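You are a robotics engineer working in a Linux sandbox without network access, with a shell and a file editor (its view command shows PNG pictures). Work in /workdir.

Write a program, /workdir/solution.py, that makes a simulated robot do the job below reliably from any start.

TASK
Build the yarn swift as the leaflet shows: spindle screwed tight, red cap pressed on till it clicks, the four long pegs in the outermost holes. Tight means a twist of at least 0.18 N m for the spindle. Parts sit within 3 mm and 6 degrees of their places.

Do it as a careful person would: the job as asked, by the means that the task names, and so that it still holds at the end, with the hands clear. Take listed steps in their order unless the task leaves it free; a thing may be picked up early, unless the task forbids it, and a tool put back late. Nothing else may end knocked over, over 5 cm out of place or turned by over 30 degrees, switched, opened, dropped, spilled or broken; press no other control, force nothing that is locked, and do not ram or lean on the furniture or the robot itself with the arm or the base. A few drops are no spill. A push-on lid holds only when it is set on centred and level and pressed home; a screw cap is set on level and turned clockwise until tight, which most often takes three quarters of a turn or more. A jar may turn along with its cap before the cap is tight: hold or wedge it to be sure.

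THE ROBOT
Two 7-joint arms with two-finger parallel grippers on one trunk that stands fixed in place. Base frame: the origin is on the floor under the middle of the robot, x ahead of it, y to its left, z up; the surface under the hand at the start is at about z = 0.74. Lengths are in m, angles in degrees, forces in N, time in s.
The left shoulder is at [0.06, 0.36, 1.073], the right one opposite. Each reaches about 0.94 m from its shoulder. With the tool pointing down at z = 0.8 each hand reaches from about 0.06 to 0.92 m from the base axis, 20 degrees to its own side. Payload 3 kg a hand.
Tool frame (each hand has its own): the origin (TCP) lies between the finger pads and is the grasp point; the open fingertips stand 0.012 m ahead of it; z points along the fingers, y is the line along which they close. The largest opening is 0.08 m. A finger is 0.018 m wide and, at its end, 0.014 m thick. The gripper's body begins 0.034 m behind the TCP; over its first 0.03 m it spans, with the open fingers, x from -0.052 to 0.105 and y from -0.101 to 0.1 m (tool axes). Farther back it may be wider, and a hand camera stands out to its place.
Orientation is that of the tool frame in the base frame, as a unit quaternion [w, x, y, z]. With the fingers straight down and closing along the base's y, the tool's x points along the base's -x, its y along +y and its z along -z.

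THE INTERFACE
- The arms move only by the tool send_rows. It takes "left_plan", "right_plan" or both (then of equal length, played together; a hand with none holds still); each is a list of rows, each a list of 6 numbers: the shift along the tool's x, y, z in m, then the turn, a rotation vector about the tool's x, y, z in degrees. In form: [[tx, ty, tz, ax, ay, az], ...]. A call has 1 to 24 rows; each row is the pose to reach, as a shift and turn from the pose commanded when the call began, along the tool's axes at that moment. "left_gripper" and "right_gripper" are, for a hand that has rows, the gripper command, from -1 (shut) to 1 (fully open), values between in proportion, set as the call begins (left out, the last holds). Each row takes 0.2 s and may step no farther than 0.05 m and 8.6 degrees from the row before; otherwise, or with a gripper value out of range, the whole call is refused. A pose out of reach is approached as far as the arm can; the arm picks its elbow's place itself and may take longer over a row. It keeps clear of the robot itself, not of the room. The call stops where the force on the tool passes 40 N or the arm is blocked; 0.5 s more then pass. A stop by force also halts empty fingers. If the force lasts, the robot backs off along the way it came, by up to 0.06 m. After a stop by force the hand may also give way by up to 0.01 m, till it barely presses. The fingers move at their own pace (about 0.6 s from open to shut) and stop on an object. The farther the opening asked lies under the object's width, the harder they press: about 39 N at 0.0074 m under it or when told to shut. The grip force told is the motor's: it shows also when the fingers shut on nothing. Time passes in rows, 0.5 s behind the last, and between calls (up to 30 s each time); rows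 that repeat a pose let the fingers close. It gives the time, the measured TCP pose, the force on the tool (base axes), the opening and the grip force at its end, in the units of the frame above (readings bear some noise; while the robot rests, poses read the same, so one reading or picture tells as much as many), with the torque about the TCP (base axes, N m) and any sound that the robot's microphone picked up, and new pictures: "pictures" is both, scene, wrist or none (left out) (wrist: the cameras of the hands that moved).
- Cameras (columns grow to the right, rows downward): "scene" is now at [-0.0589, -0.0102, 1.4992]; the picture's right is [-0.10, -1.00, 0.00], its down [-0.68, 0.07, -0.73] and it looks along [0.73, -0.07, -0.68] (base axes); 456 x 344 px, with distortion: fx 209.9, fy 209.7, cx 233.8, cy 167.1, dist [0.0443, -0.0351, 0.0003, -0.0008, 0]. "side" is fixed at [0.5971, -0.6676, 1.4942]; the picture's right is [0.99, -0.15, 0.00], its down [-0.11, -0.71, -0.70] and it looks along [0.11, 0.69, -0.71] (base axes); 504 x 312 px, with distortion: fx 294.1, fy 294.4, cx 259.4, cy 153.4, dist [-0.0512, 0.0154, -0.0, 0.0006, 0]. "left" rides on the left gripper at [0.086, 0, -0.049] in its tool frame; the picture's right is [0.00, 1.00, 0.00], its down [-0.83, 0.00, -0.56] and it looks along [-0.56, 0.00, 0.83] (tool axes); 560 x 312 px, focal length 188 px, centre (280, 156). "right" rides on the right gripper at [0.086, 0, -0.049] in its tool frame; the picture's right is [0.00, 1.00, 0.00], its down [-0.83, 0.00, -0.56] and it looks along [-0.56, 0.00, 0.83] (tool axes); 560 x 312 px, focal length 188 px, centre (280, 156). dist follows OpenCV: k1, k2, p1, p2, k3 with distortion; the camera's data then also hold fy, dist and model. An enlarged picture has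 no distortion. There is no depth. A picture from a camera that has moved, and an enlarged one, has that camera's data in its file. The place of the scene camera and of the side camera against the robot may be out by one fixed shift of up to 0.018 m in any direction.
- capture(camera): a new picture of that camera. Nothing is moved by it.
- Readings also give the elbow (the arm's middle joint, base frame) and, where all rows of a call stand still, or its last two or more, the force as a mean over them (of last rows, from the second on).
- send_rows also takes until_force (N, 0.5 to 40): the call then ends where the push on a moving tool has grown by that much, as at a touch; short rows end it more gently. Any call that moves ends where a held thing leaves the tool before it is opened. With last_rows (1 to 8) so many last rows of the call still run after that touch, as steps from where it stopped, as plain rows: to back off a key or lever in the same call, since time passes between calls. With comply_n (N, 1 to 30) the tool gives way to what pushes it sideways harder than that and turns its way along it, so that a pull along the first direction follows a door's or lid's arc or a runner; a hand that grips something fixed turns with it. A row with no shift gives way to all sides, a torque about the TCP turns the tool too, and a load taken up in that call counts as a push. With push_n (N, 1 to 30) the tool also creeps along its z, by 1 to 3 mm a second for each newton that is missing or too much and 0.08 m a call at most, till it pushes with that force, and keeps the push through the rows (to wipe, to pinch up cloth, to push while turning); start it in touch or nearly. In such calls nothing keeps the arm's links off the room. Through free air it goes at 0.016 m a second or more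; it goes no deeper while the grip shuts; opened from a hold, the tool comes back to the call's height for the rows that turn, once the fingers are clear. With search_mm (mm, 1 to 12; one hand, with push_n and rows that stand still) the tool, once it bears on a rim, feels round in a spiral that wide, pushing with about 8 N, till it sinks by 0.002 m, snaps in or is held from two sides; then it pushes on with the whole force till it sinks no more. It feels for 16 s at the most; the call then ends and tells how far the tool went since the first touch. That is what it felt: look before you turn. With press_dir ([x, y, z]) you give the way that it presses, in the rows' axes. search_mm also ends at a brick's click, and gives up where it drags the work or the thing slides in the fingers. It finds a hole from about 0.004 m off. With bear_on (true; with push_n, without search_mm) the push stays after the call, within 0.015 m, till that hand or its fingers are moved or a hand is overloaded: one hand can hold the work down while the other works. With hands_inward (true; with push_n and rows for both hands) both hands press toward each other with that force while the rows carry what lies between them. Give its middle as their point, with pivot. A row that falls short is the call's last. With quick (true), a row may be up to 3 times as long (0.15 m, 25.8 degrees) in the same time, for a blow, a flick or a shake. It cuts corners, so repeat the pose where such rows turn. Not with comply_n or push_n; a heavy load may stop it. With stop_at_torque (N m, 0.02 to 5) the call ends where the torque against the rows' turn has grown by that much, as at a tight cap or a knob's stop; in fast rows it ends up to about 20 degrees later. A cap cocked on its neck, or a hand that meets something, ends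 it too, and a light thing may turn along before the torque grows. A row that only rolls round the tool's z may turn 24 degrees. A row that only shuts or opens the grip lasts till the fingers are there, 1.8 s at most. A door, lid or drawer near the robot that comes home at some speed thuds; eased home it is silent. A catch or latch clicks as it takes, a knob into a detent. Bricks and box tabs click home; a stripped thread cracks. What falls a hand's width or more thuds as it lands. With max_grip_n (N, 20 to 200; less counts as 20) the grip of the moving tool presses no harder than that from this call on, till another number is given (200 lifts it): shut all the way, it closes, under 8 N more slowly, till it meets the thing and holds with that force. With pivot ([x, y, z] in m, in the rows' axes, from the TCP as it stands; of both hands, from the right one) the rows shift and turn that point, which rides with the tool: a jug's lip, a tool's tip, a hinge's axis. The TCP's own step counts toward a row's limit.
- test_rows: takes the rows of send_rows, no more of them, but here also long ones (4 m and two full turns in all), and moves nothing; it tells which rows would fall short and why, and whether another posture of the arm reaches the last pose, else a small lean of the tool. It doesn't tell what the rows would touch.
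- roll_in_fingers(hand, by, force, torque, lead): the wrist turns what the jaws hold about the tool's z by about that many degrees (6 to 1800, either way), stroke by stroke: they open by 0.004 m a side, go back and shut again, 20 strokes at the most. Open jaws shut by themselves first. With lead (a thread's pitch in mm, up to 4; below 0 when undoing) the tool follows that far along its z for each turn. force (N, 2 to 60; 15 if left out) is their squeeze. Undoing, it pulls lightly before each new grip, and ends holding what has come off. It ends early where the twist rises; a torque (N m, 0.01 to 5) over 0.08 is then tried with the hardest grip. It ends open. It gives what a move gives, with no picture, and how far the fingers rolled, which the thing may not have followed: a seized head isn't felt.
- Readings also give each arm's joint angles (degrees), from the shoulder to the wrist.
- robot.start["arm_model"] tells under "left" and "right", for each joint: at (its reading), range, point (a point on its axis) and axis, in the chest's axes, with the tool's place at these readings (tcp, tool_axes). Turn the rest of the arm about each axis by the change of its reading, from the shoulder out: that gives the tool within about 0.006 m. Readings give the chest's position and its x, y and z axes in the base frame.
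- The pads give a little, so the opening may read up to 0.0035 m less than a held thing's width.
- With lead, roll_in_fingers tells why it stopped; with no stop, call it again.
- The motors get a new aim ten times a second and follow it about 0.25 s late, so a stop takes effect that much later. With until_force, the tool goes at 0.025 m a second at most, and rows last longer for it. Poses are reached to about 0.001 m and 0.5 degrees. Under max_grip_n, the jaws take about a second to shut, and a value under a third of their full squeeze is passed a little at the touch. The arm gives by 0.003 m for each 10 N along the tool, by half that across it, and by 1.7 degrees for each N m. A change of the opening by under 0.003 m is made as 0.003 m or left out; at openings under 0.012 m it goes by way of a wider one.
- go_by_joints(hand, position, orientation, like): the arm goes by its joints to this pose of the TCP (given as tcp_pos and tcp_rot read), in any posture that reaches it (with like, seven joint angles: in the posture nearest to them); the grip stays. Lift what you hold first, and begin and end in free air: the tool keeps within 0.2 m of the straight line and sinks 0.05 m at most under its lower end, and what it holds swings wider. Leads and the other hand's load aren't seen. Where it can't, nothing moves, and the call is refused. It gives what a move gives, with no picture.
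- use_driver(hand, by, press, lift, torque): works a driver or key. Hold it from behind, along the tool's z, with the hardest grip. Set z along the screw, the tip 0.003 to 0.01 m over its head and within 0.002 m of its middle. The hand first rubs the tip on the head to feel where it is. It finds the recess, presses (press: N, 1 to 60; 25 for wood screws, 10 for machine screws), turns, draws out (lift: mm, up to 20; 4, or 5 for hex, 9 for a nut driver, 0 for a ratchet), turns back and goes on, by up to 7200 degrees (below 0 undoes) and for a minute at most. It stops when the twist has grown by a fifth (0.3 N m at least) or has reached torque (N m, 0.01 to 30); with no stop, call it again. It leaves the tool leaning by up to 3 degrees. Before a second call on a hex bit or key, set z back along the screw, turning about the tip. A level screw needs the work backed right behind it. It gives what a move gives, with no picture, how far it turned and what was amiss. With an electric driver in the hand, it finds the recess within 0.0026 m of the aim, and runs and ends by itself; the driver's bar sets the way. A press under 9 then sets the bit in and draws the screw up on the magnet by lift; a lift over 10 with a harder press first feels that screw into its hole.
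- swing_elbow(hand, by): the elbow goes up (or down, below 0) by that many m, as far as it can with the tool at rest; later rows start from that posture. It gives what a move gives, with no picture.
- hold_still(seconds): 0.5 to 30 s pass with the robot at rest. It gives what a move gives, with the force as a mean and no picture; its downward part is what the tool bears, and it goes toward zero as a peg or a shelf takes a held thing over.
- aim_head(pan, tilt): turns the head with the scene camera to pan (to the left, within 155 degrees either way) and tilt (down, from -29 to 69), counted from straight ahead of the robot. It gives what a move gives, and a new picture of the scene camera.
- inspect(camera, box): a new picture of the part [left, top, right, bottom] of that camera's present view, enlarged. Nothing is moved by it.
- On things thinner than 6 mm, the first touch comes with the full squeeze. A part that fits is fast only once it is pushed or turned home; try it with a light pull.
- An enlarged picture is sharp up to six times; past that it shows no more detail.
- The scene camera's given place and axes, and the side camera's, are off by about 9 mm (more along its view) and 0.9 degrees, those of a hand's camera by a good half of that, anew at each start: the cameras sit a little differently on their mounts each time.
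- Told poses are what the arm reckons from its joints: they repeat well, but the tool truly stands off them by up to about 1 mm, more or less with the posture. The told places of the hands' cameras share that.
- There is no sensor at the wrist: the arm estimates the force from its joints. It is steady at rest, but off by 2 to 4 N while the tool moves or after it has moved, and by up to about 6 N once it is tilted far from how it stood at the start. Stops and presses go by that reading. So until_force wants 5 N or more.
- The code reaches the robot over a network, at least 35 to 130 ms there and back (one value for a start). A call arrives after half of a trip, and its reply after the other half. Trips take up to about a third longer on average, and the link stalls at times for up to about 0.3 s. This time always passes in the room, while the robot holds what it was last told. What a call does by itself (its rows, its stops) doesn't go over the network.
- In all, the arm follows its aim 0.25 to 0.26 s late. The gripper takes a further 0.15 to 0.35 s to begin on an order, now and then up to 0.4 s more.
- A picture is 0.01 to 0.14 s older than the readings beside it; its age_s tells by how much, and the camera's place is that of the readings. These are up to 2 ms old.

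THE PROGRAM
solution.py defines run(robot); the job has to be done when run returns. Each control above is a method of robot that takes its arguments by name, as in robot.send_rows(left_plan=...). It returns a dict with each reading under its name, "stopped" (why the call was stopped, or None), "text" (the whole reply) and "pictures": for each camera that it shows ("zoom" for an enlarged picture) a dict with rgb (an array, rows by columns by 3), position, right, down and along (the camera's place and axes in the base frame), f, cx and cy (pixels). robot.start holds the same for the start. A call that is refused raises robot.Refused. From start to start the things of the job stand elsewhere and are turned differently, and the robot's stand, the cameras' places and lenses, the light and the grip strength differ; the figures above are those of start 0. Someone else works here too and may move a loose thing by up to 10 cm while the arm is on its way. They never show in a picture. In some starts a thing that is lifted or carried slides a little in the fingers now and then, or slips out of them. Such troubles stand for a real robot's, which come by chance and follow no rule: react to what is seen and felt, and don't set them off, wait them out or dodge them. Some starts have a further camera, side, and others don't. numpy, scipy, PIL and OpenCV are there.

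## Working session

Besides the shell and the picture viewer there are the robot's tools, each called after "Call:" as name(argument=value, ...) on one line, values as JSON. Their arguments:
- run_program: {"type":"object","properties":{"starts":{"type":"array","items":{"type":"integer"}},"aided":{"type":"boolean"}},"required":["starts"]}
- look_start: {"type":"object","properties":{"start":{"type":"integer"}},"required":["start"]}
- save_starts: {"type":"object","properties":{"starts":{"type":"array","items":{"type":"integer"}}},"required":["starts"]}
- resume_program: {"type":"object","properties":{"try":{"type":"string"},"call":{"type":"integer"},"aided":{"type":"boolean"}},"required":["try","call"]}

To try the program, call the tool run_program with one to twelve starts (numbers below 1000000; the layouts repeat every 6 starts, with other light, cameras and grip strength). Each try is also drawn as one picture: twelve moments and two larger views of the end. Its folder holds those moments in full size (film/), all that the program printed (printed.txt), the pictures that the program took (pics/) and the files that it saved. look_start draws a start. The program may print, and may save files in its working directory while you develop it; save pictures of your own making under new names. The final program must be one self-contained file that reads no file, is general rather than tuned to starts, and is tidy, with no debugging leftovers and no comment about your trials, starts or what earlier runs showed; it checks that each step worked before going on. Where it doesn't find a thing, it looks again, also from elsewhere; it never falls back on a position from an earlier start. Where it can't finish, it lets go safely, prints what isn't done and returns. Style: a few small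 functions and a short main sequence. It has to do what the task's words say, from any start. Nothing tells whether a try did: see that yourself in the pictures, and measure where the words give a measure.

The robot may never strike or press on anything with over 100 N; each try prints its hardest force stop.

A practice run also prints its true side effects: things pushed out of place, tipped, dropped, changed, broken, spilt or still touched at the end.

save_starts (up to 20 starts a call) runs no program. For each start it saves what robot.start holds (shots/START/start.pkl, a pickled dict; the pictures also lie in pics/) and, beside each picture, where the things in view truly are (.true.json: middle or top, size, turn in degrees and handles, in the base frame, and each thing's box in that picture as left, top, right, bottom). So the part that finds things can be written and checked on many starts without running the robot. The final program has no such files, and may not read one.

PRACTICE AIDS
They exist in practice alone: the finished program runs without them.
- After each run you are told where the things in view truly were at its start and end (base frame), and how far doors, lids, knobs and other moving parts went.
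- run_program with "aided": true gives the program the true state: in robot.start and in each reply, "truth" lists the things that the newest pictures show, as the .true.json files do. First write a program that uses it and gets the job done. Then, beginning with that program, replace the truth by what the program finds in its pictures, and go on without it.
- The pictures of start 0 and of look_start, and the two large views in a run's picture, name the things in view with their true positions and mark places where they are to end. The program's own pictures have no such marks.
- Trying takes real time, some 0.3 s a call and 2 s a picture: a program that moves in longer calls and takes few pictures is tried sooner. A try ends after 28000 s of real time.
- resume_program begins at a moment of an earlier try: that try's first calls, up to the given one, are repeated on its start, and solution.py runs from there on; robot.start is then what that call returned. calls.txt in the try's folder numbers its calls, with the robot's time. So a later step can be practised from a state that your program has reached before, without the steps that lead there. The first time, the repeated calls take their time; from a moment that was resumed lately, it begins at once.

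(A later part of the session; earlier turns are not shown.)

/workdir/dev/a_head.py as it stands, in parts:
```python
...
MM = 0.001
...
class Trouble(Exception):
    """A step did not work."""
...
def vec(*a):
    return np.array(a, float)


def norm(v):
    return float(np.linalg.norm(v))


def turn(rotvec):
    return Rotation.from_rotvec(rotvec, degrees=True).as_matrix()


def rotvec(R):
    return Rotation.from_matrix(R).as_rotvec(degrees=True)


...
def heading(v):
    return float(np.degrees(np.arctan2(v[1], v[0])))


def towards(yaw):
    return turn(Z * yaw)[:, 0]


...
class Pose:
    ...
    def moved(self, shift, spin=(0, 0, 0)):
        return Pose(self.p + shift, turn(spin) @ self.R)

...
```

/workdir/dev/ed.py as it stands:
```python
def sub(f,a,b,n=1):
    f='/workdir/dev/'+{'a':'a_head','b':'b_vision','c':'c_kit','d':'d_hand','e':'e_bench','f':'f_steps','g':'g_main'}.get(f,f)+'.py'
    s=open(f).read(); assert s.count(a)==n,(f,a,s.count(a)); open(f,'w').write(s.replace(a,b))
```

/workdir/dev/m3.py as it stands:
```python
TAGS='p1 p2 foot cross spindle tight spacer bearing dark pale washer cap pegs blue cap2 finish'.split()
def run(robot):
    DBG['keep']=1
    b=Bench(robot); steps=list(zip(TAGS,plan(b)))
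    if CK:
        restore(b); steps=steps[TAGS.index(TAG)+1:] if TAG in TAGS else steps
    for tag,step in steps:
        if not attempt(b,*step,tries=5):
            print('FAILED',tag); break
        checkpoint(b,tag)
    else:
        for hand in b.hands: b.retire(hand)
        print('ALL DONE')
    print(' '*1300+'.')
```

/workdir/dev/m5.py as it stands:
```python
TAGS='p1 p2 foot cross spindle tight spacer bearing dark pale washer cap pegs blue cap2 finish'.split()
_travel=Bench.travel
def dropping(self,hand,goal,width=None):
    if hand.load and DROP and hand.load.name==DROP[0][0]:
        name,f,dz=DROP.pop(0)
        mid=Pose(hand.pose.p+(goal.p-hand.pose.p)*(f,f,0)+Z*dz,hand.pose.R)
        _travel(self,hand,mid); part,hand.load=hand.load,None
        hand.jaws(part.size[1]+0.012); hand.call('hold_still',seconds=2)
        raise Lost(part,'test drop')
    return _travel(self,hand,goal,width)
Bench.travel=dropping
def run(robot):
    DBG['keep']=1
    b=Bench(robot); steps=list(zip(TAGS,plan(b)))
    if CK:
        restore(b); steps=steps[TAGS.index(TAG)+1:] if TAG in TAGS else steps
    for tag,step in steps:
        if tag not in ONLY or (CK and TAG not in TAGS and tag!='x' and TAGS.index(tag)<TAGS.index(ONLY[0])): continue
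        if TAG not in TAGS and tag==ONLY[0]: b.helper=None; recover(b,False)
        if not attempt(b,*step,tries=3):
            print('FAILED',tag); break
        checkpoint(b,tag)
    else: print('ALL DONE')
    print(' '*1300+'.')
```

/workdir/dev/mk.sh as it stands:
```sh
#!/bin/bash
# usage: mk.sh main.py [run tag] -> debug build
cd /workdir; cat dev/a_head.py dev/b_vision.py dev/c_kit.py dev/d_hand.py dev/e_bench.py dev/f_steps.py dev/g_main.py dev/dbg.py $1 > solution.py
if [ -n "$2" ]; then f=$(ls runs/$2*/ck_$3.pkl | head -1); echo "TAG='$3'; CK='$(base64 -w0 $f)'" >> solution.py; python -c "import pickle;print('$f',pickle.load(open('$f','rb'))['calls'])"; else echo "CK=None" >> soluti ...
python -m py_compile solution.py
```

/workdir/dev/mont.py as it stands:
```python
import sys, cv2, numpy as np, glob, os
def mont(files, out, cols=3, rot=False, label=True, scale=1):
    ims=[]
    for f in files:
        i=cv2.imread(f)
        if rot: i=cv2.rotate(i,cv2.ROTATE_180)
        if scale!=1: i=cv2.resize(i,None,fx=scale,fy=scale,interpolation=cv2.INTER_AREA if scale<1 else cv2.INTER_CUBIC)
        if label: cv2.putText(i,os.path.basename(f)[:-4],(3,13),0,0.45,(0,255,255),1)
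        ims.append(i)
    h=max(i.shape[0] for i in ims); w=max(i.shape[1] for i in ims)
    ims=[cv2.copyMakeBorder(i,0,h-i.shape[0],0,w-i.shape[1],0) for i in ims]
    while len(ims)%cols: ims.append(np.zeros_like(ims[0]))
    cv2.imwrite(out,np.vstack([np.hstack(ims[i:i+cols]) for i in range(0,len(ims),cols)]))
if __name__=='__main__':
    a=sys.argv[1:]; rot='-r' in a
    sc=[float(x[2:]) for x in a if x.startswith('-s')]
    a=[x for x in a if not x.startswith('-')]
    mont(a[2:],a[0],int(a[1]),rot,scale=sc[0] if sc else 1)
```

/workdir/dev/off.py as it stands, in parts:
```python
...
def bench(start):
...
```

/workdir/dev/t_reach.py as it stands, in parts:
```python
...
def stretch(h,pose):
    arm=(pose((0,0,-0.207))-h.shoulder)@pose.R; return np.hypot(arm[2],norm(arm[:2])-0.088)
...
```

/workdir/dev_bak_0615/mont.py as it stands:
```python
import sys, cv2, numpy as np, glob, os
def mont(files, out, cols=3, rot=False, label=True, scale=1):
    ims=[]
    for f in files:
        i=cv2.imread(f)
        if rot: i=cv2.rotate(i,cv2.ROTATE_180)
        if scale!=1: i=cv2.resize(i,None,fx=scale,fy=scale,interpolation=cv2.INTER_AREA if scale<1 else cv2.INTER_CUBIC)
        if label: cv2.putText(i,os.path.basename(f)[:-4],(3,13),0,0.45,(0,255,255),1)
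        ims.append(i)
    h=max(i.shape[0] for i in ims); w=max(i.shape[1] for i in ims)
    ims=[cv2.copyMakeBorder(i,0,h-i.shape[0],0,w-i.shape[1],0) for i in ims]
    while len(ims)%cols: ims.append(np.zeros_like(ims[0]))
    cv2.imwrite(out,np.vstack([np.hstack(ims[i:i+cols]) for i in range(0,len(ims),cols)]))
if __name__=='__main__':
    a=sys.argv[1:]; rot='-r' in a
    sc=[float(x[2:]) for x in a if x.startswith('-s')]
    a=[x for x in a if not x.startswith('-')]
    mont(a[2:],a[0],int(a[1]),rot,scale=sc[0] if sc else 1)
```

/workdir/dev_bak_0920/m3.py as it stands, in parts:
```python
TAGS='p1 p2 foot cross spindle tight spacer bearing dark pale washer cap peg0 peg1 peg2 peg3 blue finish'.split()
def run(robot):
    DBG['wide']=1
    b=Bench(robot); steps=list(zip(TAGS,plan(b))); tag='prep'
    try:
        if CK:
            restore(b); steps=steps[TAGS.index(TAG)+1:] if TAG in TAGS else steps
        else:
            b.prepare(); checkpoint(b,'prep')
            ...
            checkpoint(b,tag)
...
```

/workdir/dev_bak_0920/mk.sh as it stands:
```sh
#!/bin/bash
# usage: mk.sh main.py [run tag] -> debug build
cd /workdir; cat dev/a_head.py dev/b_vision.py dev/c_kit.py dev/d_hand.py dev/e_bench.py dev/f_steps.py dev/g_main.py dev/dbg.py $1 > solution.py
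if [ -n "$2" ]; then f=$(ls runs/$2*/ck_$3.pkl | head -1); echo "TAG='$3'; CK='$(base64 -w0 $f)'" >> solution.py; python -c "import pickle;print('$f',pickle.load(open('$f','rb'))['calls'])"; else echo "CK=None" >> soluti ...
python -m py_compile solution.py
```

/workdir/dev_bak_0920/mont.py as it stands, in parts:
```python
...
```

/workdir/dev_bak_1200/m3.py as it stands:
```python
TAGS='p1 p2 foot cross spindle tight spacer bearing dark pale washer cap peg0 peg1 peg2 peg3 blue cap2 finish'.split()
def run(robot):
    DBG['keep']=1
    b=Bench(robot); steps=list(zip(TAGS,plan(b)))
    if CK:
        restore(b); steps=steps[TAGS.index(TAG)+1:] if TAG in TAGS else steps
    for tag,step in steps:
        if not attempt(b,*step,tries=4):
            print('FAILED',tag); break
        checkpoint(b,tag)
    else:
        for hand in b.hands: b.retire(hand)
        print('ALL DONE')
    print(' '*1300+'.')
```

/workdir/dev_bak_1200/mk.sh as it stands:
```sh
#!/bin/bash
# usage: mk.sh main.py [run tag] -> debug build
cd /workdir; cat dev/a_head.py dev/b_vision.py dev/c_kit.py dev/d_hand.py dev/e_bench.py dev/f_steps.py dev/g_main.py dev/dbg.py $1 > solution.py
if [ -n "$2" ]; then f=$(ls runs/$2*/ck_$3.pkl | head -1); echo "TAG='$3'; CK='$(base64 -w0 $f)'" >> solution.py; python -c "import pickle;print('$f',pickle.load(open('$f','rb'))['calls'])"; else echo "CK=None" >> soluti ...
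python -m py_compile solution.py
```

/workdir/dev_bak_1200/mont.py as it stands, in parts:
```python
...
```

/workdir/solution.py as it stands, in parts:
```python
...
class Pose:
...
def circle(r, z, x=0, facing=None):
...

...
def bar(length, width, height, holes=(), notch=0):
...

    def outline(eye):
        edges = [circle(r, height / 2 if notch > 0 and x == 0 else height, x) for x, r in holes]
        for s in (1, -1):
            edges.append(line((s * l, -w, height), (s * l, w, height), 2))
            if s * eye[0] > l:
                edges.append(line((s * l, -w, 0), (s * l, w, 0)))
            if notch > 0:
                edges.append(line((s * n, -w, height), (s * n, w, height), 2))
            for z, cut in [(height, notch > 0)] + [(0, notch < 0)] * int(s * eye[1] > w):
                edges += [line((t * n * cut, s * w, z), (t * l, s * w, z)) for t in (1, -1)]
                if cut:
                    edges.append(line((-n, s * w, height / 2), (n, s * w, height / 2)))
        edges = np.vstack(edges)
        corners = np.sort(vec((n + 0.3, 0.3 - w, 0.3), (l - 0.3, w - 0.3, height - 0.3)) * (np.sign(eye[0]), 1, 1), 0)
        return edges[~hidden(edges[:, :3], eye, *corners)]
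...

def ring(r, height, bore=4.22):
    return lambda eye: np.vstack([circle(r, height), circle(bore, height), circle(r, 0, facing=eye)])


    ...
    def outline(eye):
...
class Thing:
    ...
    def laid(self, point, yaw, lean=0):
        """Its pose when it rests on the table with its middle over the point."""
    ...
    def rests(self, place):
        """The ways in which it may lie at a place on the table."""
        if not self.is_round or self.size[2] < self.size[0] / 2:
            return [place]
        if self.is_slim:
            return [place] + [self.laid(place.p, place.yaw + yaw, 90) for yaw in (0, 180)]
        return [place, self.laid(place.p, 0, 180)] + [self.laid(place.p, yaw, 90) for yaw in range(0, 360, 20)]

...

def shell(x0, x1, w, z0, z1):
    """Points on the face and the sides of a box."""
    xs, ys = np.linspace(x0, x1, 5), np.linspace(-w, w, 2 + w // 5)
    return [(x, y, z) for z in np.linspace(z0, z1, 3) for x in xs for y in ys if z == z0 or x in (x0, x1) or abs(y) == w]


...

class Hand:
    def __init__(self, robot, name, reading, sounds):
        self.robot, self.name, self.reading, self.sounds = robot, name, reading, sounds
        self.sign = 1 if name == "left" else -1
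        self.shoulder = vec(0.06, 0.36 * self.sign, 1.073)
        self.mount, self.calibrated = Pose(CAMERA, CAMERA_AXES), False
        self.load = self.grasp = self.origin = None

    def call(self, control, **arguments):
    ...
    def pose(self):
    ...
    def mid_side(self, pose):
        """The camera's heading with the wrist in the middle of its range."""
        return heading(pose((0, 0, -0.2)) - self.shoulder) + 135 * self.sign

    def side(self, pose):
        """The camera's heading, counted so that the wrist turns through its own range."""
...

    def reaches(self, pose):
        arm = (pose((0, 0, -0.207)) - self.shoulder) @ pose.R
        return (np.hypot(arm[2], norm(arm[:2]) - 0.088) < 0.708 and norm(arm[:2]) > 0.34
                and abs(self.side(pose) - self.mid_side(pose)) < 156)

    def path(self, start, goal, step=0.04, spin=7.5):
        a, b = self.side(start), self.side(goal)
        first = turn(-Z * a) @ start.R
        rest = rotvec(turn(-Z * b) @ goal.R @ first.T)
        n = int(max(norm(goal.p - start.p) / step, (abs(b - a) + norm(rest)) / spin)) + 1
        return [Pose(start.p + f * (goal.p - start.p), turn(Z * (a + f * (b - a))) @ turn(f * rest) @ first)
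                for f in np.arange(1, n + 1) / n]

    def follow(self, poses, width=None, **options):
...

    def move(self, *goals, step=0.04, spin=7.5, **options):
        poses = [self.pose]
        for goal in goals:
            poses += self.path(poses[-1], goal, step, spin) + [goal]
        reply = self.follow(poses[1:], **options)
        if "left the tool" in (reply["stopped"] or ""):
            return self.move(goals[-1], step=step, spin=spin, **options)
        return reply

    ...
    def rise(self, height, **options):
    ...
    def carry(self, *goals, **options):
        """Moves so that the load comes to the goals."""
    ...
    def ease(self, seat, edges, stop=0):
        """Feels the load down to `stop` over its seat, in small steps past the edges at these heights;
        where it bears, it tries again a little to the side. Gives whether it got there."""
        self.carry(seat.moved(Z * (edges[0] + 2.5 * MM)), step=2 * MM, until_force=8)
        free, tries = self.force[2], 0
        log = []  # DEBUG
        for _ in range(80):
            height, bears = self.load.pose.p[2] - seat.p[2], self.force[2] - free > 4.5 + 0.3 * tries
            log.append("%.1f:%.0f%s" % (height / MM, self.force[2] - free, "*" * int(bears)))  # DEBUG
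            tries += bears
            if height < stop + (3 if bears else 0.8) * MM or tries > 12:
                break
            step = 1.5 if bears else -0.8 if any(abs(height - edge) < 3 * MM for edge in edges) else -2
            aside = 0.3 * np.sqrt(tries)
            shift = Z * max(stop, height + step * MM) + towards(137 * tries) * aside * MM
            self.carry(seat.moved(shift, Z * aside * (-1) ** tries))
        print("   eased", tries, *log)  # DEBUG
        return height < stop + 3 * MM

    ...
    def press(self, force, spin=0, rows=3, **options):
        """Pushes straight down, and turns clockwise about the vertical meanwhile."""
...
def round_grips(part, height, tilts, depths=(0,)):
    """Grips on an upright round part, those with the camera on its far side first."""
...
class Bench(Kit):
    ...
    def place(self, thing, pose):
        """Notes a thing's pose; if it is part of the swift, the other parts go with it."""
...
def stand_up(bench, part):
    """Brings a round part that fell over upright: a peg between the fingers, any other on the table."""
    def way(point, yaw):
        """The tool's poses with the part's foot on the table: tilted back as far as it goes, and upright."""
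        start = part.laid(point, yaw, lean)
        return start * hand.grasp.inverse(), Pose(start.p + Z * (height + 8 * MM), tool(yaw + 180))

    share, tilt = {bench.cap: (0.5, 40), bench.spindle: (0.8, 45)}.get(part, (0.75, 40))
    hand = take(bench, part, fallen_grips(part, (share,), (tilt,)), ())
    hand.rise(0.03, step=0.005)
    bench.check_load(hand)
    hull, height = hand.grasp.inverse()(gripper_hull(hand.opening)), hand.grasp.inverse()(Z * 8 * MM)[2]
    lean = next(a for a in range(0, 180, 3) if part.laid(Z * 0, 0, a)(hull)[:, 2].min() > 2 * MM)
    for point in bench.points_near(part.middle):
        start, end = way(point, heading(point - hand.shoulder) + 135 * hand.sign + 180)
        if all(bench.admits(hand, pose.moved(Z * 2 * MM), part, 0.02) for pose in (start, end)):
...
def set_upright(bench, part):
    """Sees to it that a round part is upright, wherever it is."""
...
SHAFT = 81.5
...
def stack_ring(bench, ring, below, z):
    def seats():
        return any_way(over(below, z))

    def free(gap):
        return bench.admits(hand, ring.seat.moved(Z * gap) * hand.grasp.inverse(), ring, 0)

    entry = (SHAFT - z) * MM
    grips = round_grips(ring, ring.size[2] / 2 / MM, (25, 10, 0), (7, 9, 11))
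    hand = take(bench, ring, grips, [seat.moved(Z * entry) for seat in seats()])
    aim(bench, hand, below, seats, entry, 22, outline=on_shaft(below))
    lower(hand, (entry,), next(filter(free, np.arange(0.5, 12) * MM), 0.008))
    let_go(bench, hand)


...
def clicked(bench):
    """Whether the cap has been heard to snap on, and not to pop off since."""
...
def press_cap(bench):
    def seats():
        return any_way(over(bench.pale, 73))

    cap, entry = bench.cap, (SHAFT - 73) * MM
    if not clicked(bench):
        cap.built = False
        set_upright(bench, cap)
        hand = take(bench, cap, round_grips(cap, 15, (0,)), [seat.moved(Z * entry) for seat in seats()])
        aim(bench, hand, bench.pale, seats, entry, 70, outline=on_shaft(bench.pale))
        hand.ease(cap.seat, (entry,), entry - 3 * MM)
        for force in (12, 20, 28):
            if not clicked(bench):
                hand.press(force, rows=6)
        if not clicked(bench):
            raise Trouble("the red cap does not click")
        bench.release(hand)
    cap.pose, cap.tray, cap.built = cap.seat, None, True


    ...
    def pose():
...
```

```bash
cd /workdir; python dev/mont.py pics/a.png 2 runs/059_start0/fit16[67].jpg runs/059_start0/fit18[012].jpg runs/059_start0/fit194.jpg
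```

```text
(no output)
```

View /workdir/pics/a.png

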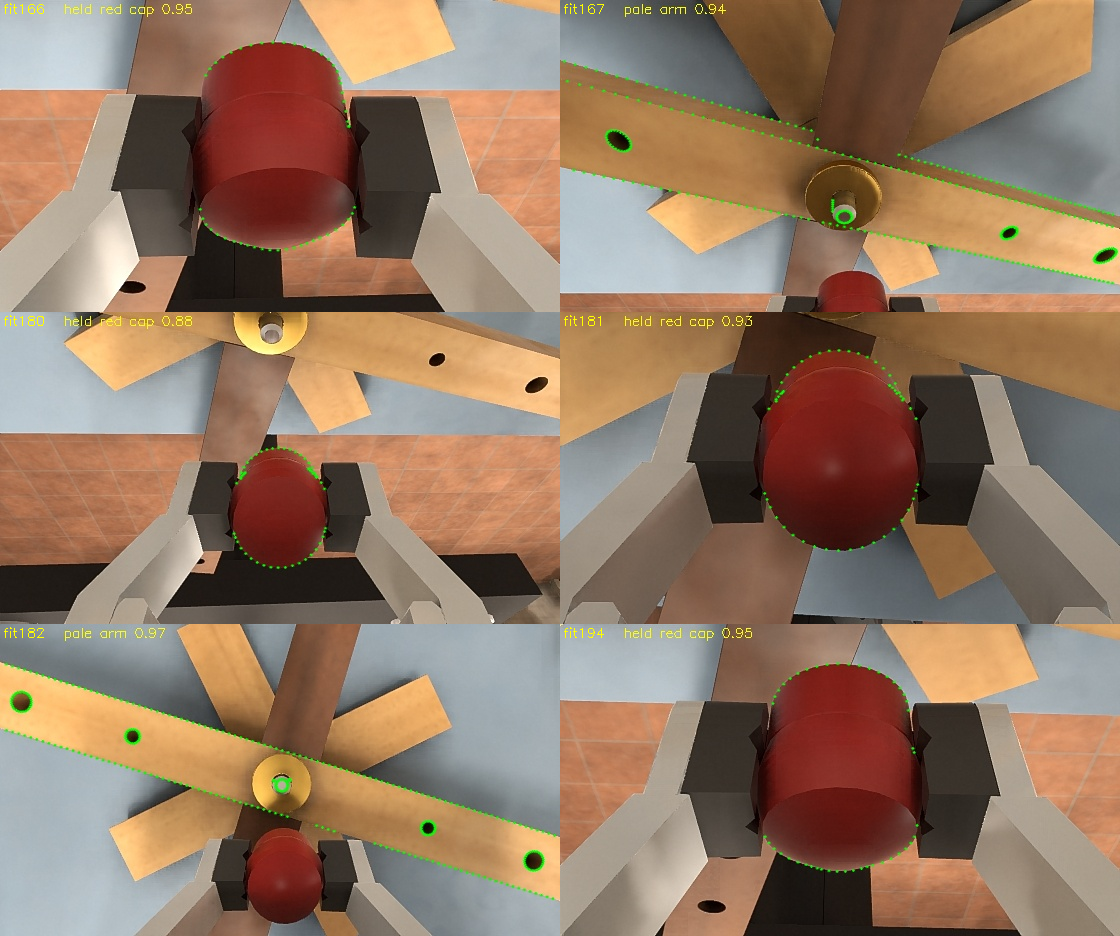

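```bash
cd /workdir; cat dev/ed.py; cp -r dev dev_bak_1410; cat > /tmp/e6.py <<'EOF'
exec(open('/workdir/dev/ed.py').read())
sub('d','''    def reaches(self, pose):
        arm = (pose((0, 0, -0.207)) - self.shoulder) @ pose.R
        return (np.hypot(arm[2], norm(arm[:2]) - 0.088) < 0.708 and norm(arm[:2]) > 0.34
                and abs(self.side(pose) - self.mid_side(pose)) < 156)

    def path(self, start, goal, step=0.04, spin=7.5):
        a, b = self.side(start), self.side(goal)
        first = turn(-Z * a) @ start.R
        rest = rotvec(turn(-Z * b) @ goal.R @ first.T)
        n = int(max(norm(goal.p - start.p) / step, (abs(b - a) + norm(rest)) / spin)) + 1
        return [Pose(start.p + f * (goal.p - start.p), turn(Z * (a + f * (b - a))) @ turn(f * rest) @ first)
                for f in np.arange(1, n + 1) / n]
''','''    def stretch(self, pose):
        """How far the wrist lies from the shoulder."""
        arm = (pose(WRIST) - self.shoulder) @ pose.R
        return np.hypot(arm[2], norm(arm[:2]) - 0.088)

    def reaches(self, pose):
        folded = norm(np.cross(pose.p - self.shoulder, pose.R[:, 2])) < 0.34
        return self.stretch(pose) < REACH and not folded and abs(self.side(pose) - self.mid_side(pose)) < 156

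    def path(self, start, goal, step=0.04, spin=7):
        """Poses on the straight way; it bends towards the shoulder where it would leave the arm's reach."""
        a, b = self.side(start), self.side(goal)
        first = turn(-Z * a) @ start.R
        rest = rotvec(turn(-Z * b) @ goal.R @ first.T)
        n = int(np.hypot(norm(goal.p - start.p) / step, (abs(b - a) + norm(rest)) / spin)) + 1
        poses = [Pose(start.p + f * (goal.p - start.p), turn(Z * (a + f * (b - a))) @ turn(f * rest) @ first)
                 for f in np.arange(1, n + 1) / n]
        limit = max(REACH, self.stretch(start), self.stretch(goal))
        return [p.moved(towards(heading(self.shoulder - p.p)) * max(0, self.stretch(p) - limit)) for p in poses]
''')
sub('d','def move(self, *goals, step=0.04, spin=7.5, **options):','def move(self, *goals, step=0.04, spin=7, **options):')
sub('d','''def shell(x0''','''REACH = 0.708
WRIST = vec(0, 0, -0.207)


def shell(x0''')
sub('d','pose((0, 0, -0.2)) - self.shoulder','pose(WRIST) - self.shoulder')
sub('a','''    return lambda eye: np.vstack([circle(r, height), circle(bore, height), circle(r, 0, facing=eye)])
''','''    def outline(eye):
        near, far = (height, 0) if eye[2] > height / 2 else (0, height)
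        return np.vstack([circle(r, near), circle(bore, near), circle(r, far, facing=eye)])
    return outline
''') if 'def ring' in open('/workdir/dev/a_head.py').read() else sub('b','''    return lambda eye: np.vstack([circle(r, height), circle(bore, height), circle(r, 0, facing=eye)])
''','''    def outline(eye):
        near, far = (height, 0) if eye[2] > height / 2 else (0, height)
        return np.vstack([circle(r, near), circle(bore, near), circle(r, far, facing=eye)])
    return outline
''')
sub('c','''        if not self.is_round or self.size[2] < self.size[0] / 2:
            return [place]
        if self.is_slim:
            return [place] + [self.laid(place.p, place.yaw + yaw, 90) for yaw in (0, 180)]
''','''        if not self.is_round:
            return [place]
        if self.is_slim:
            return [place] + [self.laid(place.p, place.yaw + yaw, 90) for yaw in (0, 180)]
        if self.size[2] < self.size[0] / 2:
            return [place] + [self.laid(place.p, yaw, 90) for yaw in range(0, 180, 15)]
''')
sub('f','''{bench.cap: (0.5, 40), bench.spindle: (0.8, 45)}.get(part, (0.75, 40))''','''(0.8, 45) if part is bench.spindle else (0.75, 40) if part.is_slim else (0.5, 40)''')
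sub('f','''    entry = (SHAFT - z) * MM
    grips = round_grips(ring''','''    set_upright(bench, ring)
    entry = (SHAFT - z) * MM
    grips = round_grips(ring''')
sub('f','''        hand.ease(cap.seat, (entry,), entry - 3 * MM)
        for force in (12, 20, 28):
            if not clicked(bench):
                hand.press(force, rows=6)
        if not clicked(bench):
            raise Trouble("the red cap does not click")
''','''        for tries in range(10):
            hand.carry(cap.seat.moved(Z * (entry + MM) + sidestep(tries)), step=2 * MM)
            hand.press(12 + tries / 2, rows=6)
            print("   cap", tries, "%.1f" % ((cap.pose.p[2] - cap.seat.p[2]) / MM), hand.force)  # DEBUG
            if cap.pose.p[2] - cap.seat.p[2] < entry / 2:
                break
            hand.rise(4 * MM)
        for force in (20, 28) if cap.pose.p[2] - cap.seat.p[2] < entry / 2 else ():
            if not clicked(bench):
                hand.press(force, rows=6)
        if not clicked(bench):
            hand.rise(0.02, step=4 * MM)
            raise Trouble("the red cap does not click")
''')
sub('d','''            aside = 0.3 * np.sqrt(tries)
            shift = Z * max(stop, height + step * MM) + towards(137 * tries) * aside * MM
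            self.carry(seat.moved(shift, Z * aside * (-1) ** tries))
''','''            shift = Z * max(stop, height + step * MM) + sidestep(tries)
            self.carry(seat.moved(shift, Z * 0.3 * np.sqrt(tries) * (-1) ** tries))
''')
sub('d','''class Hand:''','''def sidestep(tries):
    """A spiral of small shifts, to find a hole that was just missed."""
    return towards(137 * tries) * 0.3 * np.sqrt(tries) * MM


class Hand:''')
EOF
python /tmp/e6.py; grep -n "def ring" -A6 dev/[ab]_*.py; dev/mk.sh dev/m5.py 059_start4 trouble327; echo "ONLY=['spacer']; DROP=[]" >> solution.py
```

```text
def sub(f,a,b,n=1):
    f='/workdir/dev/'+{'a':'a_head','b':'b_vision','c':'c_kit','d':'d_hand','e':'e_bench','f':'f_steps','g':'g_main'}.get(f,f)+'.py'
    s=open(f).read(); assert s.count(a)==n,(f,a,s.count(a)); open(f,'w').write(s.replace(a,b))
dev/b_vision.py:60:def ring(r, height, bore=4.22):
dev/b_vision.py-61-    def outline(eye):
dev/b_vision.py-62-        near, far = (height, 0) if eye[2] > height / 2 else (0, height)
dev/b_vision.py-63-        return np.vstack([circle(r, near), circle(bore, near), circle(r, far, facing=eye)])
dev/b_vision.py-64-    return outline
dev/b_vision.py-65-
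dev/b_vision.py-66-
runs/059_start4/ck_trouble327.pkl 327
```

Call:
resume_program(try="059_start4", call=327, aided=true)

```text
start 4: the program ran to its end; ended at 916 s after 128 calls; force stops 0; side effects: none; picture: runs/060_start4/film.png
truly, at the start (base frame, m): swift foot middle [0.823, -0.053, 0.75], turned -99.0 degrees; cross foot middle [0.89, 0.205, 0.75], turned 1.0 degrees; spacer ring middle [0.846, -0.272, 0.777], turned -96.0 degrees; bearing washer middle [0.84, -0.336, 0.774], turned -96.0 degrees; top washer middle [0.834, -0.391, 0.774], turned -96.0 degrees; dark swift arm middle [0.68, -0.06, 0.748], turned -90.0 degrees; pale swift arm middle [0.622, -0.028, 0.748], turned -93.0 degrees; skein peg middle [0.66, 0.312, 0.798], turned -91.0 degrees; skein peg middle [0.705, 0.311, 0.798], turned -91.0 degrees; skein peg middle [0.75, 0.31, 0.798], turned -91.0 degrees; skein peg middle [0.795, 0.309, 0.798], turned -91.0 degrees; yarn end peg middle [0.615, 0.312, 0.773], turned -91.0 degrees; spindle middle [0.775, -0.279, 0.786], turned -96.0 degrees; spindle cap middle [0.767, -0.359, 0.776], turned -96.0 degrees; peg holder middle [0.705, 0.311, 0.75], turned -91.0 degrees; parts board middle [0.806, -0.323, 0.758], turned -96.0 degrees
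truly, at the end (base frame, m): swift foot middle [0.681, -0.021, 0.75], turned -93.0 degrees; cross foot middle [0.681, -0.021, 0.75], turned -3.0 degrees; spacer ring middle [0.681, -0.021, 0.781], turned -25.0 degrees; bearing washer middle [0.84, -0.336, 0.774], turned -96.0 degrees; top washer middle [0.834, -0.391, 0.774], turned -96.0 degrees; dark swift arm middle [0.637, -0.44, 0.748], turned -89.0 degrees; pale swift arm middle [0.571, -0.44, 0.748], turned -90.0 degrees; skein peg middle [0.66, 0.312, 0.798], turned -91.0 degrees; skein peg middle [0.705, 0.311, 0.798], turned -91.0 degrees; skein peg middle [0.75, 0.31, 0.798], turned -91.0 degrees; skein peg middle [0.795, 0.309, 0.798], turned -91.0 degrees; yarn end peg middle [0.615, 0.312, 0.773], turned -91.0 degrees; spindle middle [0.681, -0.021, 0.782], turned 157.0 degrees; spindle cap middle [0.767, -0.359, 0.776], turned -96.0 degrees; parts board middle [0.806, -0.323, 0.758], turned -96.0 degrees; peg holder middle [0.705, 0.311, 0.75], turned -91.0 degrees
5.43 lean 0.49) true [0.622, 0.155] bot 0.740 yaw -24.0 tilt 0 find
  fit 25 spacer ring q=0.86 (0.6214 0.1554 0.7397 yaw 99.14 lean 0.12) true [0.622, 0.155] bot 0.740 yaw -24.0 tilt 0
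  fit 26 held spacer ring q=0.73 (0.6528 -0.0135 0.8516 yaw 100.40 lean 0.58) true [0.654, -0.014] bot 0.853 yaw -23.0 tilt 0
  fit 27 held spacer ring q=0.84 (0.6522 -0.0134 0.8510 yaw 100.40 lean 0.55) true [0.654, -0.013] bot 0.853 yaw -23.0 tilt 0 wide
  fit 28 held spacer ring q=0.71 (0.6537 -0.0143 0.8319 yaw 99.95 lean 0.75) true [0.655, -0.014] bot 0.833 yaw -23.0 tilt 0
  fit 29 held spacer ring q=0.83 (0.6533 -0.0142 0.8315 yaw 99.93 lean 0.12) true [0.655, -0.014] bot 0.833 yaw -23.0 tilt 0 wide
  fit 30 spindle q=0.67 (0.6788 -0.0210 0.7415 yaw -0.03 lean 0.27) true [0.68, -0.021] bot 0.742 yaw 157.0 tilt 0
   eased 0 48.3:0 47.4:-1 46.1:-1 45.7:-1 44.8:-1 43.7:0 43.7:0 43.0:1 42.5:2 39.9:-1 37.7:-1 36.0:0 34.0:-1 31.9:0 29.6:-1 27.5:-0 26.5:0 23.6:-0 21.7:-1 19.9:-1 17.6:-0 15.4:-0 14.1:0 12.1:0 10.0:0 8.2:1 5.9:0 4.0:-1 1.7:-1 0.6:-0
  fit 31 spacer ring q=0.71 (0.6794 -0.0208 0.7739 yaw 100.00 lean 0.03) true [0.681, -0.021] bot 0.776 yaw -25.0 tilt 0
CHECKPOINT spacer 455
ALL DONE
                                                                                                                                                                                                                                                                                                                                                                                                                                                                                                                                                                                                                                                                                                                                                                                                                                                                                                                                                                                                                                                                                                                                                                                                                                                                                                                                                    .
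```

```bash
cd /workdir; sed -i 's/,tries=5)/)/' dev/m3.py; dev/mk.sh dev/m3.py
```

```text
(no output)
```

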